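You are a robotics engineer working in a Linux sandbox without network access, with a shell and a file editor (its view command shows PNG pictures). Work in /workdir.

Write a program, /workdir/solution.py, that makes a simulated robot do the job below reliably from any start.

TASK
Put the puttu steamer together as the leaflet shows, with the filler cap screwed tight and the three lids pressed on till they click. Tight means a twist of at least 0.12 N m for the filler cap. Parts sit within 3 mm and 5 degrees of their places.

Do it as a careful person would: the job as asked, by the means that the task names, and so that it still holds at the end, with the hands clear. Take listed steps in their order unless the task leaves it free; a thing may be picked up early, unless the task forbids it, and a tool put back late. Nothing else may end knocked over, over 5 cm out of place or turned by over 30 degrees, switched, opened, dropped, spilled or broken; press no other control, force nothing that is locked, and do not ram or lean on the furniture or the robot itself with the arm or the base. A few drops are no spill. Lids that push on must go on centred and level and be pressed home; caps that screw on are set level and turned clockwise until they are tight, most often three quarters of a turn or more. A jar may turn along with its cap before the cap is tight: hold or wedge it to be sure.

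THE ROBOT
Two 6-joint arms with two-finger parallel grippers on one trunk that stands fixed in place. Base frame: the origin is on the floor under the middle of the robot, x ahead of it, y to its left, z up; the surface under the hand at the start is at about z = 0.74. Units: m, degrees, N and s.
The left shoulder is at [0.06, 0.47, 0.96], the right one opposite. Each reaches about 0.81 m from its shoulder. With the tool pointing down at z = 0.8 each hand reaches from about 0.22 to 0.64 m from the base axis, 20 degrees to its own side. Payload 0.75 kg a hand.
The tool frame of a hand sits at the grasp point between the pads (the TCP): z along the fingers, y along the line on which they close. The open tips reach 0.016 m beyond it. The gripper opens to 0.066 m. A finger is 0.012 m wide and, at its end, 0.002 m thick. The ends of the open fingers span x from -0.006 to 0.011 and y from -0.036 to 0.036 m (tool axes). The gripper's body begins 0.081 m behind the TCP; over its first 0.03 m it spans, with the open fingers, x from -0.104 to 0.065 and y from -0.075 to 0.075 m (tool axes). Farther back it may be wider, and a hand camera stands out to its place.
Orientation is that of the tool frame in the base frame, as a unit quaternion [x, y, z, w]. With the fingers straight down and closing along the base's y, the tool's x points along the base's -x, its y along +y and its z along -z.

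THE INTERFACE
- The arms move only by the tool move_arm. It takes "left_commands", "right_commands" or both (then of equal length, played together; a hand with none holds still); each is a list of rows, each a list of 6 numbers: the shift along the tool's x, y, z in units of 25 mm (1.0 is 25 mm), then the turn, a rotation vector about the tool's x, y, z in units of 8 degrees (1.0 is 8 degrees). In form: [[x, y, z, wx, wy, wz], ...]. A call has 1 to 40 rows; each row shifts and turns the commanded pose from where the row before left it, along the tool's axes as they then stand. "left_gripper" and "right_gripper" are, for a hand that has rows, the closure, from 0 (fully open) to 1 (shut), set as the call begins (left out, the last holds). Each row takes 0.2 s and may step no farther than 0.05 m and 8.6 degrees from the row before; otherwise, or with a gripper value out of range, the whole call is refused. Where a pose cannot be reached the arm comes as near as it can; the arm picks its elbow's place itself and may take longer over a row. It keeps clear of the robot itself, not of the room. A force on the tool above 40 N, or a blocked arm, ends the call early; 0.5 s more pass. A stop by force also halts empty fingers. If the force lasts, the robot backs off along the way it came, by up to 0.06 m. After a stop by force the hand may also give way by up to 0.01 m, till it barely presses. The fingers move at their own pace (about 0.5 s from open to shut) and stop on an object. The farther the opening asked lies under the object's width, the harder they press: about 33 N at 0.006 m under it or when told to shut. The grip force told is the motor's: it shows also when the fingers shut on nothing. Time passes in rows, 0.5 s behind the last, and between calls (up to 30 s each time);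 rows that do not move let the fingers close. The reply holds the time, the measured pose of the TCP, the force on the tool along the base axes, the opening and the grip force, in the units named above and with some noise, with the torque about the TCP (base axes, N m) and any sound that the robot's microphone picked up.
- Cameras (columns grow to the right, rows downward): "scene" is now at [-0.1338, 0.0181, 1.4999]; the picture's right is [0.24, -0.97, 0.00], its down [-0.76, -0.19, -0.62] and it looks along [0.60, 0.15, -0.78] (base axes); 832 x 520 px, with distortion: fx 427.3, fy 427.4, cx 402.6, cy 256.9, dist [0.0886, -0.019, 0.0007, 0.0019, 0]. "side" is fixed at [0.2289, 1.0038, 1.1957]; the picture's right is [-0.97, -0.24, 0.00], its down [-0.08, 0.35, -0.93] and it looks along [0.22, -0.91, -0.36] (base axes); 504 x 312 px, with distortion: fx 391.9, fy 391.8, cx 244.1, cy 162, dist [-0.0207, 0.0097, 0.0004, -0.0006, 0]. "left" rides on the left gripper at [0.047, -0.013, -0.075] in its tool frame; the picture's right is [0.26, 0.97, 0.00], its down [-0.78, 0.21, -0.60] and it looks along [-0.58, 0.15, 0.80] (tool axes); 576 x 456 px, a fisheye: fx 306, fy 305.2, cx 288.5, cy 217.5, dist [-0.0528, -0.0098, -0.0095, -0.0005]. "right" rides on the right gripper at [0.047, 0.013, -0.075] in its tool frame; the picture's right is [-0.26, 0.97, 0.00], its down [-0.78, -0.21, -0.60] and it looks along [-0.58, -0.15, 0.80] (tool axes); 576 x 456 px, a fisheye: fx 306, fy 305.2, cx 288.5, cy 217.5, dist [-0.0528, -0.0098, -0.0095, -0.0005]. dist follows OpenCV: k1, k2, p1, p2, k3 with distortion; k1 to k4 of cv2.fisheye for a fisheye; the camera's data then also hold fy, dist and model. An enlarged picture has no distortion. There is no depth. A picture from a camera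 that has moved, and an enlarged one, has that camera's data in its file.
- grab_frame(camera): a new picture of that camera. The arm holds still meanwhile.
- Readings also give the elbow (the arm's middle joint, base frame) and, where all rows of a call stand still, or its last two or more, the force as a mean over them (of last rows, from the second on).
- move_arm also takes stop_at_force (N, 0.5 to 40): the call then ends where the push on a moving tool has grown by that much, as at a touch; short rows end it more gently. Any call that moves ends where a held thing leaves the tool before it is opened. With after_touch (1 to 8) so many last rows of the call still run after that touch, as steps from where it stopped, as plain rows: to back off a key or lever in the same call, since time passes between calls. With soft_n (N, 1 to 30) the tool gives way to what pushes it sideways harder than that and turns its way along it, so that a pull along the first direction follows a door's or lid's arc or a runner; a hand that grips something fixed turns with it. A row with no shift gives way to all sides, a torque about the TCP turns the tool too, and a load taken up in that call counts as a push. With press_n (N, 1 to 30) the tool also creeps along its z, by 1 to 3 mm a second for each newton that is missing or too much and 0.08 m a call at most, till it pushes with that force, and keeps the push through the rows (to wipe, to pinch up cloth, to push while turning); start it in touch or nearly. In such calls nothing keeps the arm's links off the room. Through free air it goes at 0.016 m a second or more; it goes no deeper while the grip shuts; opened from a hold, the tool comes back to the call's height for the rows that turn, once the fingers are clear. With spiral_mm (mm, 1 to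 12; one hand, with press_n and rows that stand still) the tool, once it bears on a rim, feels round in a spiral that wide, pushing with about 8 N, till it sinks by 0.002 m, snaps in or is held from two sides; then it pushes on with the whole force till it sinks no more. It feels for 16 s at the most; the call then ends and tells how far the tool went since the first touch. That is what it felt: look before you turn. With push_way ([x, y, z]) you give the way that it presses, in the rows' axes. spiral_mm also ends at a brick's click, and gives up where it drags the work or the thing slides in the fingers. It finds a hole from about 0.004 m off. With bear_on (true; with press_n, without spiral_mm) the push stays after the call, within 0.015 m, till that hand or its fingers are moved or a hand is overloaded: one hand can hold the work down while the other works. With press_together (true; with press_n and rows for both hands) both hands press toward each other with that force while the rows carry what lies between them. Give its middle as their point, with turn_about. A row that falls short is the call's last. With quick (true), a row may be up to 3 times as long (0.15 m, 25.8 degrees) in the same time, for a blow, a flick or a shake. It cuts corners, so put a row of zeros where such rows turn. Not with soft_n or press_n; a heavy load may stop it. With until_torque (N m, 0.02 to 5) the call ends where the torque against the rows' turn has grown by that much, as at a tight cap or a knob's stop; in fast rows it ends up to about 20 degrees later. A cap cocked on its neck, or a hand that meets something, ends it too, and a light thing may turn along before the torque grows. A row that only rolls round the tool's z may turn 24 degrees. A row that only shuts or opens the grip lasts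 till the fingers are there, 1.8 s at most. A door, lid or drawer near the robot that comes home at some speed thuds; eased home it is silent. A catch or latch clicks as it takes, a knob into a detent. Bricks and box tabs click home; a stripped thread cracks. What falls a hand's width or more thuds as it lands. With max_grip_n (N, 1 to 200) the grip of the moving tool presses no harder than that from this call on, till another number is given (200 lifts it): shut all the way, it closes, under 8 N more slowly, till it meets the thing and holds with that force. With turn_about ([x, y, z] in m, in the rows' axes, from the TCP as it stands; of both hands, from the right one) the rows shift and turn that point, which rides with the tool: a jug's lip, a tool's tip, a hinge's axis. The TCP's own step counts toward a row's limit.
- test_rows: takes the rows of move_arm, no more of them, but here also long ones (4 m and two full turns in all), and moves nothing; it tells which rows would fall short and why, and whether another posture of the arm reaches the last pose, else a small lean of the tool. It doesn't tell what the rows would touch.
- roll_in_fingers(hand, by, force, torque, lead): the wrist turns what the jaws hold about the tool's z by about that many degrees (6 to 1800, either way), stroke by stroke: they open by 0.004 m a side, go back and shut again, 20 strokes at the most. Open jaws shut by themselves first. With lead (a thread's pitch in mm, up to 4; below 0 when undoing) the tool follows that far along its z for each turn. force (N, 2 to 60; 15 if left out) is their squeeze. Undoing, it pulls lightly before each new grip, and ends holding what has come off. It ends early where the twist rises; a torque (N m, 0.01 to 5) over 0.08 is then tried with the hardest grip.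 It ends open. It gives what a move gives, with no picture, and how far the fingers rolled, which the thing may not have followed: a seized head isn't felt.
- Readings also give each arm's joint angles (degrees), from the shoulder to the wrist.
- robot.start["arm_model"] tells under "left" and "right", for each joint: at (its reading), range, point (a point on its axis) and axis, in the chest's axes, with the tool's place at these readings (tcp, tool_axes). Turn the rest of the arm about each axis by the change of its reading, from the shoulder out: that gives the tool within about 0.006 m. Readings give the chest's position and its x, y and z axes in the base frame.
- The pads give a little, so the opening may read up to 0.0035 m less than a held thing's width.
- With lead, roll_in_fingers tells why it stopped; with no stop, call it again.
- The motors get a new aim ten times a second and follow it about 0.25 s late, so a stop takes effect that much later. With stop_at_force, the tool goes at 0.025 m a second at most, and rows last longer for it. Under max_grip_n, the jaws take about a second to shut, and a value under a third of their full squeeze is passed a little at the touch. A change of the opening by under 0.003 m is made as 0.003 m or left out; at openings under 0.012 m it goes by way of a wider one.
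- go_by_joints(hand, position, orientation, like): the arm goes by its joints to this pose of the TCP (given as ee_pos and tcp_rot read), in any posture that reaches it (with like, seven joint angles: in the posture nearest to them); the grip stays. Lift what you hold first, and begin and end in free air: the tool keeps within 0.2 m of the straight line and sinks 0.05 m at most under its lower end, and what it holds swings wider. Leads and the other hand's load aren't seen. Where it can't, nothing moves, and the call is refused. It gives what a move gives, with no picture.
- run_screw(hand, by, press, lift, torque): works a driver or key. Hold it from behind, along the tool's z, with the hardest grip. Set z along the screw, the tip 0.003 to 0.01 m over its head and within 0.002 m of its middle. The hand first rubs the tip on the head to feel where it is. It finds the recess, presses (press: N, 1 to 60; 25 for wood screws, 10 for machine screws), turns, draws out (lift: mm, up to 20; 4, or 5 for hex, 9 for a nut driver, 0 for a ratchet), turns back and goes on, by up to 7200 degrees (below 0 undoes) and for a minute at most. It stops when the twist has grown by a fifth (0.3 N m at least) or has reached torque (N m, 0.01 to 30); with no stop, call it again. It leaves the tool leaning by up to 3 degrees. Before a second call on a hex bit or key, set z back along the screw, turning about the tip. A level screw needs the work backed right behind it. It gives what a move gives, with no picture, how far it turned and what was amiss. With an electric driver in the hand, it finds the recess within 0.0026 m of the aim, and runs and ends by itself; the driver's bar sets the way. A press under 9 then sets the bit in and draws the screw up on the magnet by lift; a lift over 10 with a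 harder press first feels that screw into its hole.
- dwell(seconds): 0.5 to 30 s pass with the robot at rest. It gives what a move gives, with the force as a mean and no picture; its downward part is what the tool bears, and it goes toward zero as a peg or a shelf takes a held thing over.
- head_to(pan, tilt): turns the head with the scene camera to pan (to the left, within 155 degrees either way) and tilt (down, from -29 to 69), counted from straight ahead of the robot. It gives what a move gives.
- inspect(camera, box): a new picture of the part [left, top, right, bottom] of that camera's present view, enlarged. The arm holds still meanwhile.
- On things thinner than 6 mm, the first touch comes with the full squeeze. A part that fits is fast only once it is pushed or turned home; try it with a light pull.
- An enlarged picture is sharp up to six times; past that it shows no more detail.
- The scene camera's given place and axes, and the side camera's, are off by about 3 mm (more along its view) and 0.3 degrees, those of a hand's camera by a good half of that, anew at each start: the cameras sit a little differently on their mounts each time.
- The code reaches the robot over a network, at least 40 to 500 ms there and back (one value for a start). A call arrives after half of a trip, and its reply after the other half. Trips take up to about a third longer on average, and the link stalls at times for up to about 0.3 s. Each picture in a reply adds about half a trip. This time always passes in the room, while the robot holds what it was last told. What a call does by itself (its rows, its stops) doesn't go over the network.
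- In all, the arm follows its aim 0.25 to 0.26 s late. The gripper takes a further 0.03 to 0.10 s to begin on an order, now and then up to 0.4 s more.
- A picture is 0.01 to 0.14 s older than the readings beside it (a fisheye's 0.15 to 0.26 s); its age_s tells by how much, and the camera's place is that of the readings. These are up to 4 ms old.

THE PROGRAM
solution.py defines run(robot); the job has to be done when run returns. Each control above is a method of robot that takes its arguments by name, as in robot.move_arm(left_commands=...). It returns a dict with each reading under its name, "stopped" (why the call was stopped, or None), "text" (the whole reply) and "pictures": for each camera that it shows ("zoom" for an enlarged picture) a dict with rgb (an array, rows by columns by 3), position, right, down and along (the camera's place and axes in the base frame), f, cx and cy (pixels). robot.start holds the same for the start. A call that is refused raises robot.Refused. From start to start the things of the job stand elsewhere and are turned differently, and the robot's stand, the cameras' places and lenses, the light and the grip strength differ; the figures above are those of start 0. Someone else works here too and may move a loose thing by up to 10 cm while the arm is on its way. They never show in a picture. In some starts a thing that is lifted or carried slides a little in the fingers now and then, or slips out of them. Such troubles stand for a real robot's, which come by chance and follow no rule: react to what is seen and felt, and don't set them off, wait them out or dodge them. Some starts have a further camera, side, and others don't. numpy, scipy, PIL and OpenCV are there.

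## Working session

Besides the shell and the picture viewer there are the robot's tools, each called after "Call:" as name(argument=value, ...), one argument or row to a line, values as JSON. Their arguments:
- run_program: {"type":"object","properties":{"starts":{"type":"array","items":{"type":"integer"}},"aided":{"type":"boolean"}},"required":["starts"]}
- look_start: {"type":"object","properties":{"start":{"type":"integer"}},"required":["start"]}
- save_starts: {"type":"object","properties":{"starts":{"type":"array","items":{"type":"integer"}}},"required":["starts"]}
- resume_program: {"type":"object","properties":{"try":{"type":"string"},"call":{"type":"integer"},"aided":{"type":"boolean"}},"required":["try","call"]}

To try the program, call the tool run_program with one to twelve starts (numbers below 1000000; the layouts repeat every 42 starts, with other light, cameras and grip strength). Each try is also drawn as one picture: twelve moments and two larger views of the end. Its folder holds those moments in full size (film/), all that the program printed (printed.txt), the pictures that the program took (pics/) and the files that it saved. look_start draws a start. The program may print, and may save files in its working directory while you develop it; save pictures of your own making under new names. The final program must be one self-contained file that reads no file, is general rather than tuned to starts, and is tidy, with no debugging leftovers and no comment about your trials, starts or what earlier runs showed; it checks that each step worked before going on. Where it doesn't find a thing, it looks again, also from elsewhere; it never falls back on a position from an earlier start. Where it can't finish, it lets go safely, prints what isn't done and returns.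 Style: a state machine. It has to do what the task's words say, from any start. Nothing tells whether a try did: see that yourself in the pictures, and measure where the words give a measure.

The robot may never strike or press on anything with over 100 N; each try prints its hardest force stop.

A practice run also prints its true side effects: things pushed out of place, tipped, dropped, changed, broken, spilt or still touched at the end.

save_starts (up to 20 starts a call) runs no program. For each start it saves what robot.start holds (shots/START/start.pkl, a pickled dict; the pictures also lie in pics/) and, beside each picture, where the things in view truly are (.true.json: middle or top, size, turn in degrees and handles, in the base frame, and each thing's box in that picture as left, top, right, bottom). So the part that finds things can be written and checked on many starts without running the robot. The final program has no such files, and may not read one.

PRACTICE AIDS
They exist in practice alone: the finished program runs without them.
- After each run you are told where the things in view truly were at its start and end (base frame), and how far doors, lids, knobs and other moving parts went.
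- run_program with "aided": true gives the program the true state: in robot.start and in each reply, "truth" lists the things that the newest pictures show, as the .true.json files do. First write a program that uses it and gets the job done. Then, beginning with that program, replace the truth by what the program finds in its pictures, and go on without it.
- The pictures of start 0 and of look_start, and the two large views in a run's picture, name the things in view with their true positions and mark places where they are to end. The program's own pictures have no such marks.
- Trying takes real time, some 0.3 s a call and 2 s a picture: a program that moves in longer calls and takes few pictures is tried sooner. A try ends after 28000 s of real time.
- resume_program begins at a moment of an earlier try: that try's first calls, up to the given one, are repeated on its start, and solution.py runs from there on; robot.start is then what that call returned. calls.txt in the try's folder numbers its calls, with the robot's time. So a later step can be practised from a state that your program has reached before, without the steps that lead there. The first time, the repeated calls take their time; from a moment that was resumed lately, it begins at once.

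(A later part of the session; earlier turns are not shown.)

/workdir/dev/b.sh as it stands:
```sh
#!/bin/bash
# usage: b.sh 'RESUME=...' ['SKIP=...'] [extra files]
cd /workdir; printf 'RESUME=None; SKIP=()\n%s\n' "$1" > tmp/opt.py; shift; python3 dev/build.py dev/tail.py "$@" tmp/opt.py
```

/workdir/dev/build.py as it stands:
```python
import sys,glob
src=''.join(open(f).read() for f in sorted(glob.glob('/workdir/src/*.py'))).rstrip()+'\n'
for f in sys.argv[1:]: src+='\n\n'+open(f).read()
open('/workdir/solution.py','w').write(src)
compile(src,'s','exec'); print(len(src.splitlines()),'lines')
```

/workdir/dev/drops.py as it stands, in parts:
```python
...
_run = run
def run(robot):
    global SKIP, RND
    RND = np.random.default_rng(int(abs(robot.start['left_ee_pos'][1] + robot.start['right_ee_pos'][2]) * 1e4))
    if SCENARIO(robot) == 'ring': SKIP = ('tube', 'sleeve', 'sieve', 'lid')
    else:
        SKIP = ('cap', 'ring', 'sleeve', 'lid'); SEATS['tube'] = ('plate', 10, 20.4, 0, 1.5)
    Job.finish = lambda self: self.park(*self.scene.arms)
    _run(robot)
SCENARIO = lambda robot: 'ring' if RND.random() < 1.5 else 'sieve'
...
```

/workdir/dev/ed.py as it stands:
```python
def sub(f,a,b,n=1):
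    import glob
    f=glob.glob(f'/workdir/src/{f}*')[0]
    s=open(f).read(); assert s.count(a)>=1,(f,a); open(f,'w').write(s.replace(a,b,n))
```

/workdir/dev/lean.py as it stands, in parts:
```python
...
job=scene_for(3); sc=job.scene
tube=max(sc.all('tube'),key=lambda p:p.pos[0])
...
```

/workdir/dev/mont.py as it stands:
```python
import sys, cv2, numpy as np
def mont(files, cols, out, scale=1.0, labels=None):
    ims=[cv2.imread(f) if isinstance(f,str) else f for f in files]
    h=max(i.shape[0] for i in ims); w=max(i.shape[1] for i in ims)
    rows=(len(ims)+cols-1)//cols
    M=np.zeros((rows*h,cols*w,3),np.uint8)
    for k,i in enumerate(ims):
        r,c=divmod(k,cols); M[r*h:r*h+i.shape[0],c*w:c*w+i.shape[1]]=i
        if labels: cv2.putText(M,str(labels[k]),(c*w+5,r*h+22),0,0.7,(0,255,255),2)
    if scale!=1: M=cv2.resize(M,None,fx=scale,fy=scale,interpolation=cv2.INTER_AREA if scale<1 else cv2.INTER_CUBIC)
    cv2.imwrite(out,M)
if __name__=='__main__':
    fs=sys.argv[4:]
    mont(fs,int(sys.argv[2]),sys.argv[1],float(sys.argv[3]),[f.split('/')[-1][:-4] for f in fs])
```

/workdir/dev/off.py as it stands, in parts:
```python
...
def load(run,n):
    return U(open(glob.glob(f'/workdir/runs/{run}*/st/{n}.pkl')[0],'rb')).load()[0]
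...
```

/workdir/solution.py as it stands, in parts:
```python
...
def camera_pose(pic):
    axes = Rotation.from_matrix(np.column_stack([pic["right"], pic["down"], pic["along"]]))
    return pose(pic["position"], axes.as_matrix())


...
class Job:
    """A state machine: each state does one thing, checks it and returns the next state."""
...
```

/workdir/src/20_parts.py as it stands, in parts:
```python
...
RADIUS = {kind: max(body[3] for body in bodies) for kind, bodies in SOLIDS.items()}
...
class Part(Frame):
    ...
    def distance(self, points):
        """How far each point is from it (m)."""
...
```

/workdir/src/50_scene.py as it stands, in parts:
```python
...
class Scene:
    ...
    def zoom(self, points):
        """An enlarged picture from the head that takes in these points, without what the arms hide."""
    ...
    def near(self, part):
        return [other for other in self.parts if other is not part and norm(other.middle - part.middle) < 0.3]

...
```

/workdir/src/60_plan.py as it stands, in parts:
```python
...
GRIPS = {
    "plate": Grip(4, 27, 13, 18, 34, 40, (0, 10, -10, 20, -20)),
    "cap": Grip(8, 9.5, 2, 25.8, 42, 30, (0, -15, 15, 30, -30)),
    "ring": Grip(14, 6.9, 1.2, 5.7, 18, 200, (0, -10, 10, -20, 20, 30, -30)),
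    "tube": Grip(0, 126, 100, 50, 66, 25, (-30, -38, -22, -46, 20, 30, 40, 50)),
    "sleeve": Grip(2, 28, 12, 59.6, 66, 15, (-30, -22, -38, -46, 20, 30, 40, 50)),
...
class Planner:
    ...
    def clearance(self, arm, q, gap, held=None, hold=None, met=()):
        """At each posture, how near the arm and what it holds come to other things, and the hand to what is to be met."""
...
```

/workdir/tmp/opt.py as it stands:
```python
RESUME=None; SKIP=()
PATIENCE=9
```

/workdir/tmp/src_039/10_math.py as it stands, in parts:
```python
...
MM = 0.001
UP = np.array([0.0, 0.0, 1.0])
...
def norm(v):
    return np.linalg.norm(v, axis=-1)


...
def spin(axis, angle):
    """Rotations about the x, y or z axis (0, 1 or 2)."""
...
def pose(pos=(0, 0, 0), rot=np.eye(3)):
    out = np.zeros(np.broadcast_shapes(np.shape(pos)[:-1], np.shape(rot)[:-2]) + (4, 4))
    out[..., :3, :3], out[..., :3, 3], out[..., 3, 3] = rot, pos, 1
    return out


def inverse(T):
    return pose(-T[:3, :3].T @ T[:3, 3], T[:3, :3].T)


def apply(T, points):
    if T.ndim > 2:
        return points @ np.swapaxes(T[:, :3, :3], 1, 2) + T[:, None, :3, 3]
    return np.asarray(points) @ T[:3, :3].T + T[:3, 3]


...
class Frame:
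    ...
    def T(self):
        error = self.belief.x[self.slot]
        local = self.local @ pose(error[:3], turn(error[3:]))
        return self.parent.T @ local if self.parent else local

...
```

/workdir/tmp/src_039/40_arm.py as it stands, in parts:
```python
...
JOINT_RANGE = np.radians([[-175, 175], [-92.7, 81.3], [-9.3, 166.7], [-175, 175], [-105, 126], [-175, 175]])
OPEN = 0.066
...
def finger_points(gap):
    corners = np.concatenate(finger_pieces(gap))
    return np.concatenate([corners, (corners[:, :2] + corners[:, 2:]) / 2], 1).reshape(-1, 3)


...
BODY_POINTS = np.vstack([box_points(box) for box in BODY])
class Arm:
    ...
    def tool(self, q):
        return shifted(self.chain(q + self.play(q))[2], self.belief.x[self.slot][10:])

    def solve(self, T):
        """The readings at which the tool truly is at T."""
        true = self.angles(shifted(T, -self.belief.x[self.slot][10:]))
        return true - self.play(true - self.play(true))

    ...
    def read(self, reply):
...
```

```bash
cd /workdir; python3 - <<'E'
import sys; sys.path.insert(0,'dev')
from ed import sub
sub('50','''        core = (part.skin + part.middle) / 2
        return any(other.distance(part.skin).min() < -0.004 or norm(other.middle - core).min() < 0.6 * RADIUS[other.kind] * MM
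                   and other.kind != "cap" for other in self.near(part) if other not in part.stack)
''','''        core, others = (part.skin + part.middle) / 2, [other for other in self.near(part) if other not in part.stack]
        return any(other.distance(part.skin).min() < -0.004 for other in others) \\
            or any(norm(other.middle - core).min() < 0.6 * RADIUS[other.kind] * MM for other in others if other.kind != "cap")
''')
E
ls shots/3/pics; ls runs | grep -E "start(3|45|87)$"; python3 - <<'E'
import json,glob
d=json.load(open(glob.glob('/workdir/shots/3/pics/*scene.true.json')[0]))
for t in (d if isinstance(d,list) else d.get('things',d)): print({k:v for k,v in t.items() if k in('name','middle','size','turn','tilt','box')} if isinstance(t,dict) else t)
E
cat dev/lean.py | head -40
```

```text
000_left.json
000_left.png
000_left.true.json
000_right.json
000_right.png
000_right.true.json
000_scene.json
000_scene.png
000_scene.true.json
000_side.json
000_side.png
000_side.true.json
007_start3
032_start45
{'name': 'puttu pot', 'size': [0.188, 0.188, 0.085], 'tilt': 0, 'box': [344, 151, 407, 211]}
{'name': 'nozzle plate', 'size': [0.174, 0.174, 0.045], 'tilt': 0, 'box': [281, 155, 338, 199]}
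{'name': 'sealing ring', 'size': [0.056, 0.056, 0.007], 'tilt': 0, 'box': [258, 217, 279, 234]}
{'name': 'puttu tube', 'size': [0.056, 0.056, 0.15], 'tilt': 45, 'box': [429, 111, 450, 164]}
{'name': 'coir sleeve', 'size': [0.06, 0.06, 0.05], 'tilt': 0, 'box': [417, 188, 438, 214]}
{'name': 'stemmed sieve', 'size': [0.042, 0.042, 0.124], 'tilt': 0, 'box': [245, 136, 272, 174]}
{'name': 'sealing ring', 'size': [0.056, 0.056, 0.007], 'tilt': 0, 'box': [290, 214, 310, 231]}
{'name': 'puttu tube', 'size': [0.056, 0.056, 0.15], 'tilt': 0, 'box': [451, 137, 472, 189]}
{'name': 'coir sleeve', 'size': [0.06, 0.06, 0.05], 'tilt': 0, 'box': [447, 192, 471, 218]}
{'name': 'stemmed sieve', 'size': [0.042, 0.042, 0.124], 'tilt': 0, 'box': [205, 187, 240, 224]}
{'name': 'sealing ring', 'size': [0.056, 0.056, 0.007], 'tilt': 0, 'box': [354, 231, 374, 249]}
{'name': 'puttu tube', 'size': [0.056, 0.056, 0.15], 'tilt': 0, 'box': [500, 148, 534, 197]}
{'name': 'coir sleeve', 'size': [0.06, 0.06, 0.05], 'tilt': 0, 'box': [492, 202, 519, 228]}
{'name': 'stemmed sieve', 'size': [0.042, 0.042, 0.124], 'tilt': 0, 'box': [227, 168, 257, 205]}
{'name': 'filler cap', 'size': [0.026, 0.025, 0.014], 'tilt': 0, 'box': [366, 218, 375, 228]}
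{'name': 'tube lid', 'size': [0.057, 0.057, 0.026], 'tilt': 0, 'box': [385, 223, 404, 241]}
exec(open('/workdir/dev/dry.py').read().split("if __name__")[0])
def scene_for(s):
    job=Job(Fake(pickle.load(open(f'/workdir/shots/{s}/start.pkl','rb')))); sc=job.scene; sc.board.put(None,pose(UP*.752),spread(0,0))
    for kind,c in truth(s):
        p=[p for p in sc.missing if p.kind==kind][0]; sc.stand(p,c); sc.missing.remove(p); sc.parts.append(p)
    job.board_area=cv2.convexHull(np.array([p.pos[:2] for p in sc.parts if p.pos[0]<.6],np.float32))
    return job
job=scene_for(3); sc=job.scene
tube=max(sc.all('tube'),key=lambda p:p.pos[0])
ax=np.array([np.sin(np.radians(45))*np.cos(.1),np.sin(np.radians(45))*np.sin(.1),np.cos(np.radians(45))])
tube.put(sc.board,pose(np.array([.675,.01,.81])-.075*ax,swing(UP,ax)),STANDING)
for p in [p for p in sc.parts if p.kind in('tube','ring','cap') and p is not tube]: sc.parts.remove(p)
base=GRIPS['tube']
for arm in sc.arms:
  for h in (135,115,95,75,60,30,20):
    row=[]
    for lean in (-120,-105,-90,-75,-60,-46,-30,30,46,60,75,90,105,120):
        GRIPS['tube']=base._replace(height=h,floor=-100)
        w=job.planner.ways_to_take(arm,tube,lean)
        if w:
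            ok=any(job.planner.ways_to_seat(arm,tube,hold_for('tube',lean),spot,lean) for spot in job.free_spots(arm,tube))
            row.append(f"{lean}:{w[0].cost:.1f}{'*' if ok else ''}")
    print(arm.name,h,row,flush=True)
```

```bash
cd /workdir; python3 - <<'E'
import json,glob,cv2,sys
sys.path.insert(0,'dev')
from mont import mont
d=json.load(open('/workdir/shots/3/pics/000_scene.true.json'))
for t in (d if isinstance(d,list) else d.get('things',d)):
    if 'tube' in t['name'] or 'pot' in t['name'] or 'sleeve' in t['name']: print(t)
a=cv2.imread('shots/3/pics/000_scene.png')[70:280,300:600]; b=cv2.imread('shots/3/pics/000_side.png')
fs=sorted(glob.glob('runs/032_start45/pics/*zoom.png'))
print(fs[:8])
mont([cv2.resize(a,None,fx=2.5,fy=2.5,interpolation=cv2.INTER_CUBIC),cv2.resize(b,None,fx=1.6,fy=1.6,interpolation=cv2.INTER_CUBIC),cv2.imread(fs[4]),cv2.imread(fs[3])],2,'tmp/m.png',.9)
E
```

```text
{'name': 'puttu pot', 'centre': [0.478, 0.18, 0.794], 'size': [0.188, 0.188, 0.085], 'yaw': 91.0, 'tilt': 0, 'foot_top_z': [0.752, 0.837], 'box': [344, 151, 407, 211]}
{'name': 'puttu tube', 'centre': [0.675, 0.01, 0.81], 'size': [0.056, 0.056, 0.15], 'yaw': 17.0, 'tilt': 45, 'foot_top_z': [0.734, 0.886], 'box': [429, 111, 450, 164]}
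{'name': 'coir sleeve', 'centre': [0.445, 0.02, 0.777], 'size': [0.06, 0.06, 0.05], 'yaw': 91.0, 'tilt': 0, 'foot_top_z': [0.752, 0.802], 'box': [417, 188, 438, 214]}
{'name': 'puttu tube', 'centre': [0.556, -0.074, 0.827], 'size': [0.056, 0.056, 0.15], 'yaw': 91.0, 'tilt': 0, 'foot_top_z': [0.752, 0.902], 'box': [451, 137, 472, 189]}
{'name': 'coir sleeve', 'centre': [0.446, -0.075, 0.777], 'size': [0.06, 0.06, 0.05], 'yaw': 91.0, 'tilt': 0, 'foot_top_z': [0.752, 0.802], 'box': [447, 192, 471, 218]}
{'name': 'puttu tube', 'centre': [0.543, -0.228, 0.827], 'size': [0.056, 0.056, 0.15], 'yaw': -164.0, 'tilt': 0, 'foot_top_z': [0.752, 0.902], 'box': [500, 148, 534, 197]}
{'name': 'coir sleeve', 'centre': [0.427, -0.208, 0.777], 'size': [0.06, 0.06, 0.05], 'yaw': -107.0, 'tilt': 0, 'foot_top_z': [0.752, 0.802], 'box': [492, 202, 519, 228]}
{'name': 'tube lid', 'centre': [0.338, 0.1, 0.765], 'size': [0.057, 0.057, 0.026], 'yaw': 87.0, 'tilt': 0, 'foot_top_z': [0.752, 0.777], 'box': [385, 223, 404, 241]}
[]Traceback (most recent call last):
  File "<stdin>", line 10, in <module>
IndexError: list index out of range
```

View /workdir/tmp/m.png

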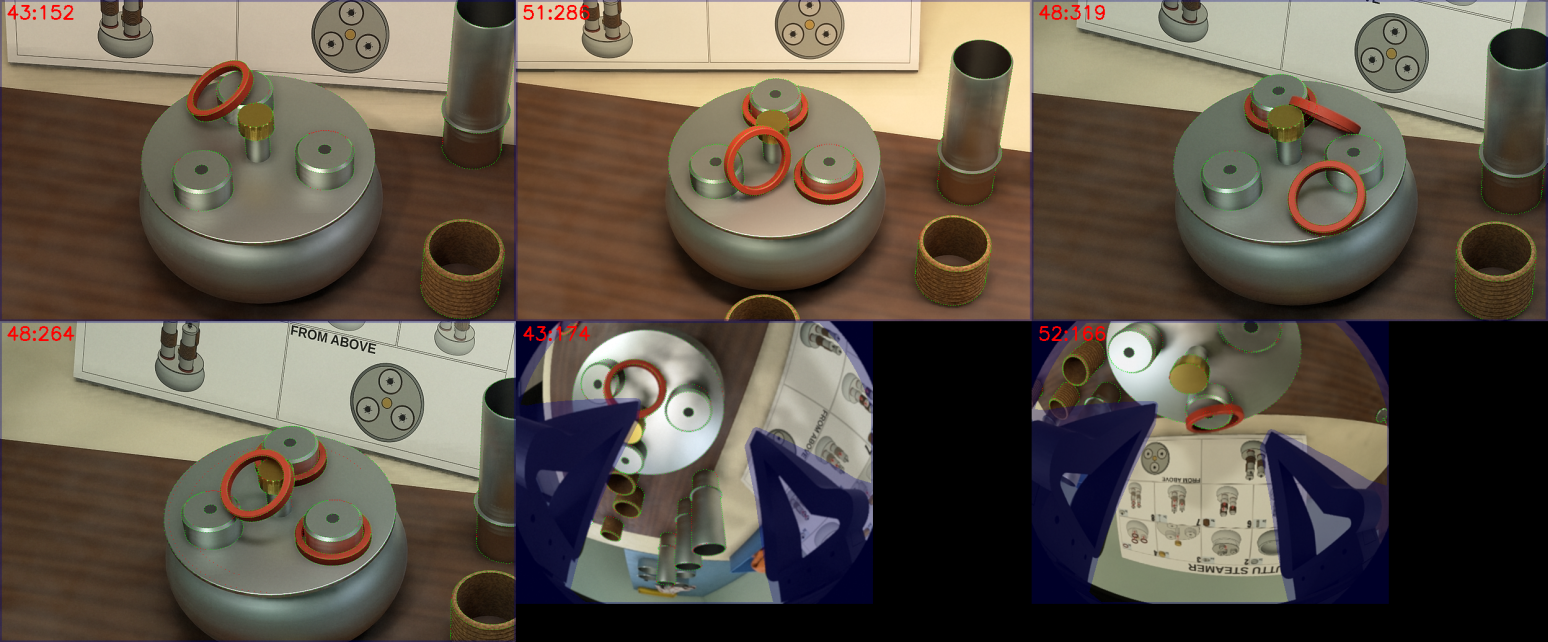

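```bash
cd /workdir; ls runs/032_start45 runs/032_start45/pics runs/007_start3 runs/007_start3/pics| head -40; python3 - <<'E'
import json,glob,cv2,sys
sys.path.insert(0,'dev')
from mont import mont
a=cv2.imread('shots/3/pics/000_scene.png')[70:280,300:600]; b=cv2.imread('shots/3/pics/000_side.png')
mont([cv2.resize(a,None,fx=2.5,fy=2.5,interpolation=cv2.INTER_CUBIC),cv2.resize(b,None,fx=1.6,fy=1.6,interpolation=cv2.INTER_CUBIC)],2,'tmp/m.png',1)
E
cat dev/dry.py | head -50
```

```text
runs/007_start3:
calls.txt
film
film.png
log.pkl
pics
printed.txt
solution.py

runs/007_start3/pics:
000_left.json
000_left.png
000_right.json
000_right.png
000_scene.json
000_scene.png
000_side.json
000_side.png
009_scene.json
009_scene.png
010_zoom.json
010_zoom.png
011_zoom.json
011_zoom.png
012_zoom.json
012_zoom.png
013_zoom.json
013_zoom.png
014_zoom.json
014_zoom.png
015_zoom.json
015_zoom.png
040_left.json
040_left.png
065_left.json
065_left.png
088_left.json
088_left.png
111_left.json
111_left.png
# planning-only dry run on the true layouts
exec(open('/workdir/dev/off.py').read())
import json
NAME={'puttu pot':'pot','nozzle plate':'plate','sealing ring':'ring','puttu tube':'tube','coir sleeve':'sleeve','stemmed sieve':'sieve','filler cap':'cap','tube lid':'lid'}
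def truth(s):
    T={}
    for f in glob.glob(f'/workdir/shots/{s%42}/pics/000_*.true.json'):
        for t in json.load(open(f))['things']:
            if t['name'] in NAME: T[(t['name'],tuple(t['centre']))]=(NAME[t['name']],np.array(t['centre']))
    return list(T.values())
class Fake:
    Refused=RuntimeError
    def __init__(s,st): s.start=st
def note(*a): pass
def dry(s,verbose=False):
    job=Job(Fake(pickle.load(open(f'/workdir/shots/{s}/start.pkl','rb')))); sc=job.scene; sc.board.put(None,pose(UP*.752),spread(0,0))
    for kind,c in truth(s):
        p=[p for p in sc.missing if p.kind==kind][0]; sc.stand(p,c); sc.missing.remove(p); sc.parts.append(p)
    lid=sc.all('lid')[0].pos if sc.all('lid') else np.array([.33,.02,0])
    for k,p in enumerate([p for p in sc.missing if p.kind=='lid']):
        sc.stand(p,(lid[0]-.01,lid[1]-.11*(k+1)-.06*(s%42==18))); sc.missing.remove(p); sc.parts.append(p)
    job.board_area=cv2.convexHull(np.array([p.pos[:2] for p in sc.parts],np.float32))
    for arm in sc.arms:
        arm.sure=True; arm.take_over=lambda:None
        def follow(path,speed=0,free=True,room=None,arm=arm): arm.q=np.array(path[-1]).reshape(-1,6)[-1]; arm.travelled=getattr(arm,'travelled',0)+1
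        arm.follow=follow; job.park(arm)
    out=[]; t0=time.time()
    try:
      while job.todo:
        try: job.choose()
        except Trouble as e:
            if not e.remedy or e.remedy()!=job.approach: raise
            out.append('ROOM')
        arm,part=job.arm,job.part; take=job.way
        for o in sc.arms:
            if o is not arm: job.park(o)
        arm.gap=GRIPS[part.kind].opening*MM; job.travel(arm,take.q[-1])
        arm.q=take.q[0]; part.put(arm,part.T,STANDING); arm.load=part; arm.gap=GRIPS[part.kind].width*MM; job.rise(HOVER); job.mind_load=lambda:None
        job.carry(); put=job.way; arm.q=arm.solve(job.tool_over_seat(put.short)); back=job.seat.stroke+.6*HOVER-put.short
        part.put(job.seat.holder,seat_pose(job.seat)@pose(rot=spin(2,put.yaw)),STANDING); arm.load=None
        if part.kind=='plate' and job.pot_too_far()>.006:
            pot=job.seat.holder; far=job.pot_too_far(); d=unit((arm.shoulder-pot.pos)*(1,1,0))*max(min(far,.04),far-.012); pot.put(sc.board,shifted(pot.T,d),STANDING); arm.q=arm.solve(shifted(arm.T,d))
        arm.gap=min(OPEN,arm.gap+.01); job.rise(max(back,HOVER))
        if job.mounting: job.fitted[job.step]=part
        out.append(f"{part.kind[:2]}{'' if job.mounting else 'R'}{angle_between(take.hold[:3,2],-UP)*np.sign(take.hold[0,2]):.0f}"+(f"/{take.cost:.0f}/{put.cost:.0f}" if max(take.cost,put.cost)>1.5 else '')+(f"_{put.short*1000:.0f}" if put.short else ''))
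        if len(out)>35: raise Trouble('loop')
    except Trouble as e: out.append(f'!!! {job.step} {e}')
    print(s,'%.0fs'%(time.time()-t0),' '.join(out),flush=True); return job
if __name__=='__main__':
    for s in sys.argv[1:]: dry(int(s))
```

View /workdir/tmp/m.png

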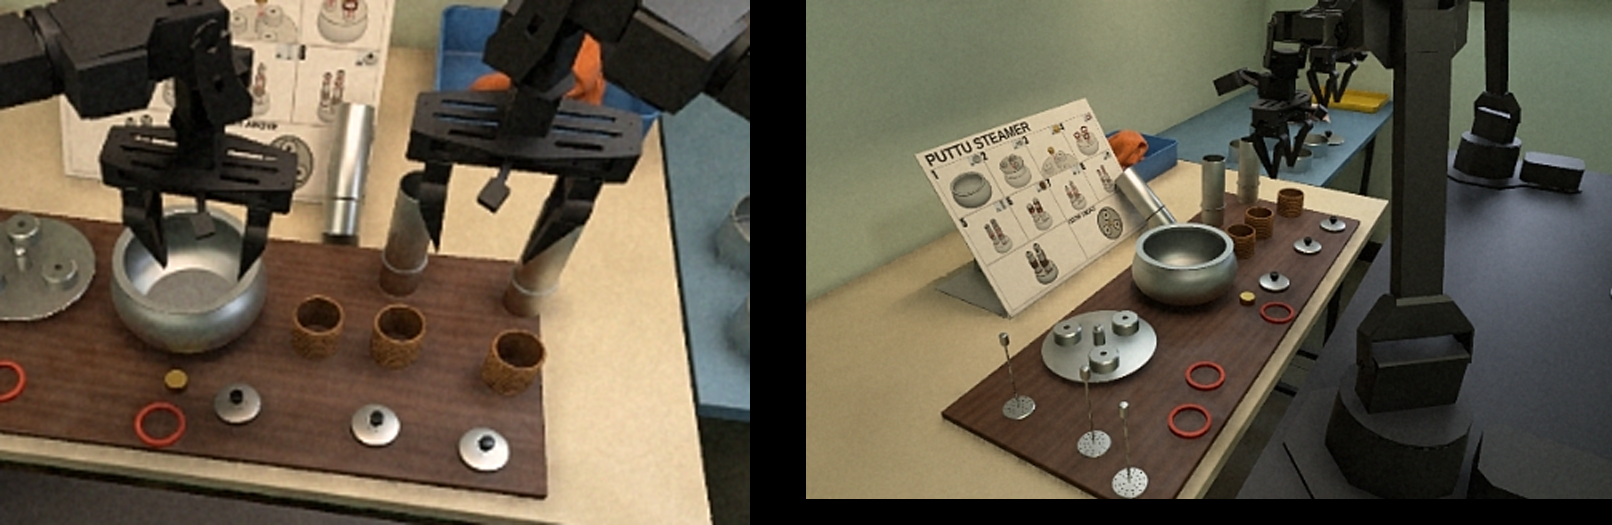

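```bash
cd /workdir; cat > tmp/e.py <<'E'
exec(open('/workdir/dev/lean.py').read().split("base=GRIPS")[0])
st=job.robot.start
print(st['arm_model']['right']['range'])
best=[]
for yawax in (0.1,):
  for arm in sc.arms:
    res=[]
    for h in (10,16,22,30,45,60,80):
      for pad in (0,6,10):
        for lean in list(range(-130,-49,10))+list(range(50,131,10)):
            hold=pose(np.array([2,0,pad])*MM)@inverse(pose(UP*h*MM,spin(1,np.pi-np.radians(lean))))
            yaws=np.radians(np.arange(0,360,5))
            q=arm.solve(tube.T@pose(rot=spin(2,yaws))@inverse(hold))
            m=np.degrees(np.minimum(q-JOINT_RANGE[:,0],JOINT_RANGE[:,1]-q)).min(1)
            ok=np.nonzero((m>-1)&(q[:,4]>np.radians(5)))[0]
            if len(ok):
                wide,close=job.planner.clearance(arm,q[ok],OPEN,met=[tube])
                hand=apply(arm.tool(q[ok]),np.vstack([finger_points(OPEN),BODY_POINTS]))
                floor=(hand[...,2]-np.where(hand[...,0]<.615,.752,.74)).min(1)
                for k,w,c,f in zip(ok,wide,close,floor):
                    if w>.003 and c>0 and f>.002: res.append((round(m[k],1),h,pad,lean,round(w*1e3),round(c*1e3),round(f*1e3),np.degrees(q[k]).round()))
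    print(arm.name,len(res))
    for h in (10,16,22,30,45,60,80):
      for pad in (0,6,10):
        r=[x for x in res if x[1]==h and x[2]==pad]
        if r: print('  ',max(r,key=lambda x:x[0]))
E
python3 tmp/e.py | sed 's/np.float64//'
```

```text
[[-175.0, 175.0], [-104.0, 70.0], [0.0, 0.0], [2.0, 178.0], [-175.0, 175.0], [-105.0, 126.0], [-175.0, 175.0]]
left 12
   ((-0.9), 10, 10, 80, 3, 6, 4, array([-39.,  82.,  24.,  -3.,  30., -27.]))
   ((0.2), 30, 10, 90, 4, 7, 19, array([-41.,  81.,  27.,  24.,  24., -54.]))
   ((-0.9), 45, 6, 90, 6, 6, 26, array([-39.,  82.,  24.,  10.,  21., -39.]))
   ((0.7), 45, 10, 90, 8, 5, 28, array([-39.,  81.,  27.,  10.,  20., -40.]))
   ((0.6), 60, 10, 90, 9, 8, 30, array([-35.,  81.,  28., -31.,  16.,   2.]))
   ((-0.7), 80, 6, 100, 5, 9, 31, array([-37.,  82.,  27.,  21.,   8., -49.]))
   ((0.9), 80, 10, 100, 6, 8, 32, array([-37.,  80.,  30.,  25.,   7., -53.]))
right 15
   ((0.9), 10, 10, 90, 30, 7, 4, array([39., 80., 32., 16., 16.,  7.]))
   ((0.3), 16, 10, 90, 30, 9, 8, array([38., 81., 30., 15., 18.,  8.]))
   ((0.2), 22, 10, 100, 30, 8, 4, array([ 43.,  81.,  33., -53.,  15.,  76.]))
   ((-0.5), 30, 6, 100, 30, 7, 4, array([ 41.,  82.,  31., -38.,  10.,  61.]))
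   ((0.8), 30, 10, 100, 30, 7, 6, array([ 41.,  80.,  34., -42.,   9.,  65.]))
   ((0.1), 45, 10, 100, 30, 5, 13, array([39., 81., 31.,  4.,  7., 19.]))
```

```bash
cd /workdir; head -c 600 runs/040_start48/pics/000_left.json; echo; python3 - <<'E'
import json
sig=[json.load(open(f'/workdir/runs/040_start{s}/pics/000_left.json'))['position'] for s in (48,52,51,44,49,53)]
s=open('/workdir/dev/drops.py').read()
s=s.replace("    if SCENARIO(robot) == 'ring'","""    if min(norm(np.subtract(robot.start['pictures']['left']['position'], p)) for p in %r) > 3e-4:
        Job.align, Job.carry = _align, _carry
        return _run(robot)
    if SCENARIO(robot) == 'ring'""" % sig,1)
open('/workdir/tmp/drops_some.py','w').write(s); print(sig)
E
dev/b.sh "PATIENCE=9" tmp/drops_some.py; python3 -c "import ast;ast.parse(open('solution.py').read())"
```

```text
{"position": [0.2513, 0.1778, 1.1659], "right": [-0.253, 0.9673, 0.0135], "down": [0.7818, 0.1962, 0.5919], "along": [0.57, 0.1603, -0.8059], "f": 306.0, "cx": 288.5, "cy": 217.5, "fy": 305.2, "dist": [-0.0528, -0.0098, -0.0095, -0.0005], "model": "fisheye", "age_s": 0.24}
[[0.2513, 0.1778, 1.1659], [0.2402, 0.0176, 1.1101], [0.3012, 0.2184, 1.1509], [0.2787, 0.1246, 1.0926], [0.2197, 0.0977, 1.1523], [0.27, 0.1437, 1.1491]]
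2221 lines
```

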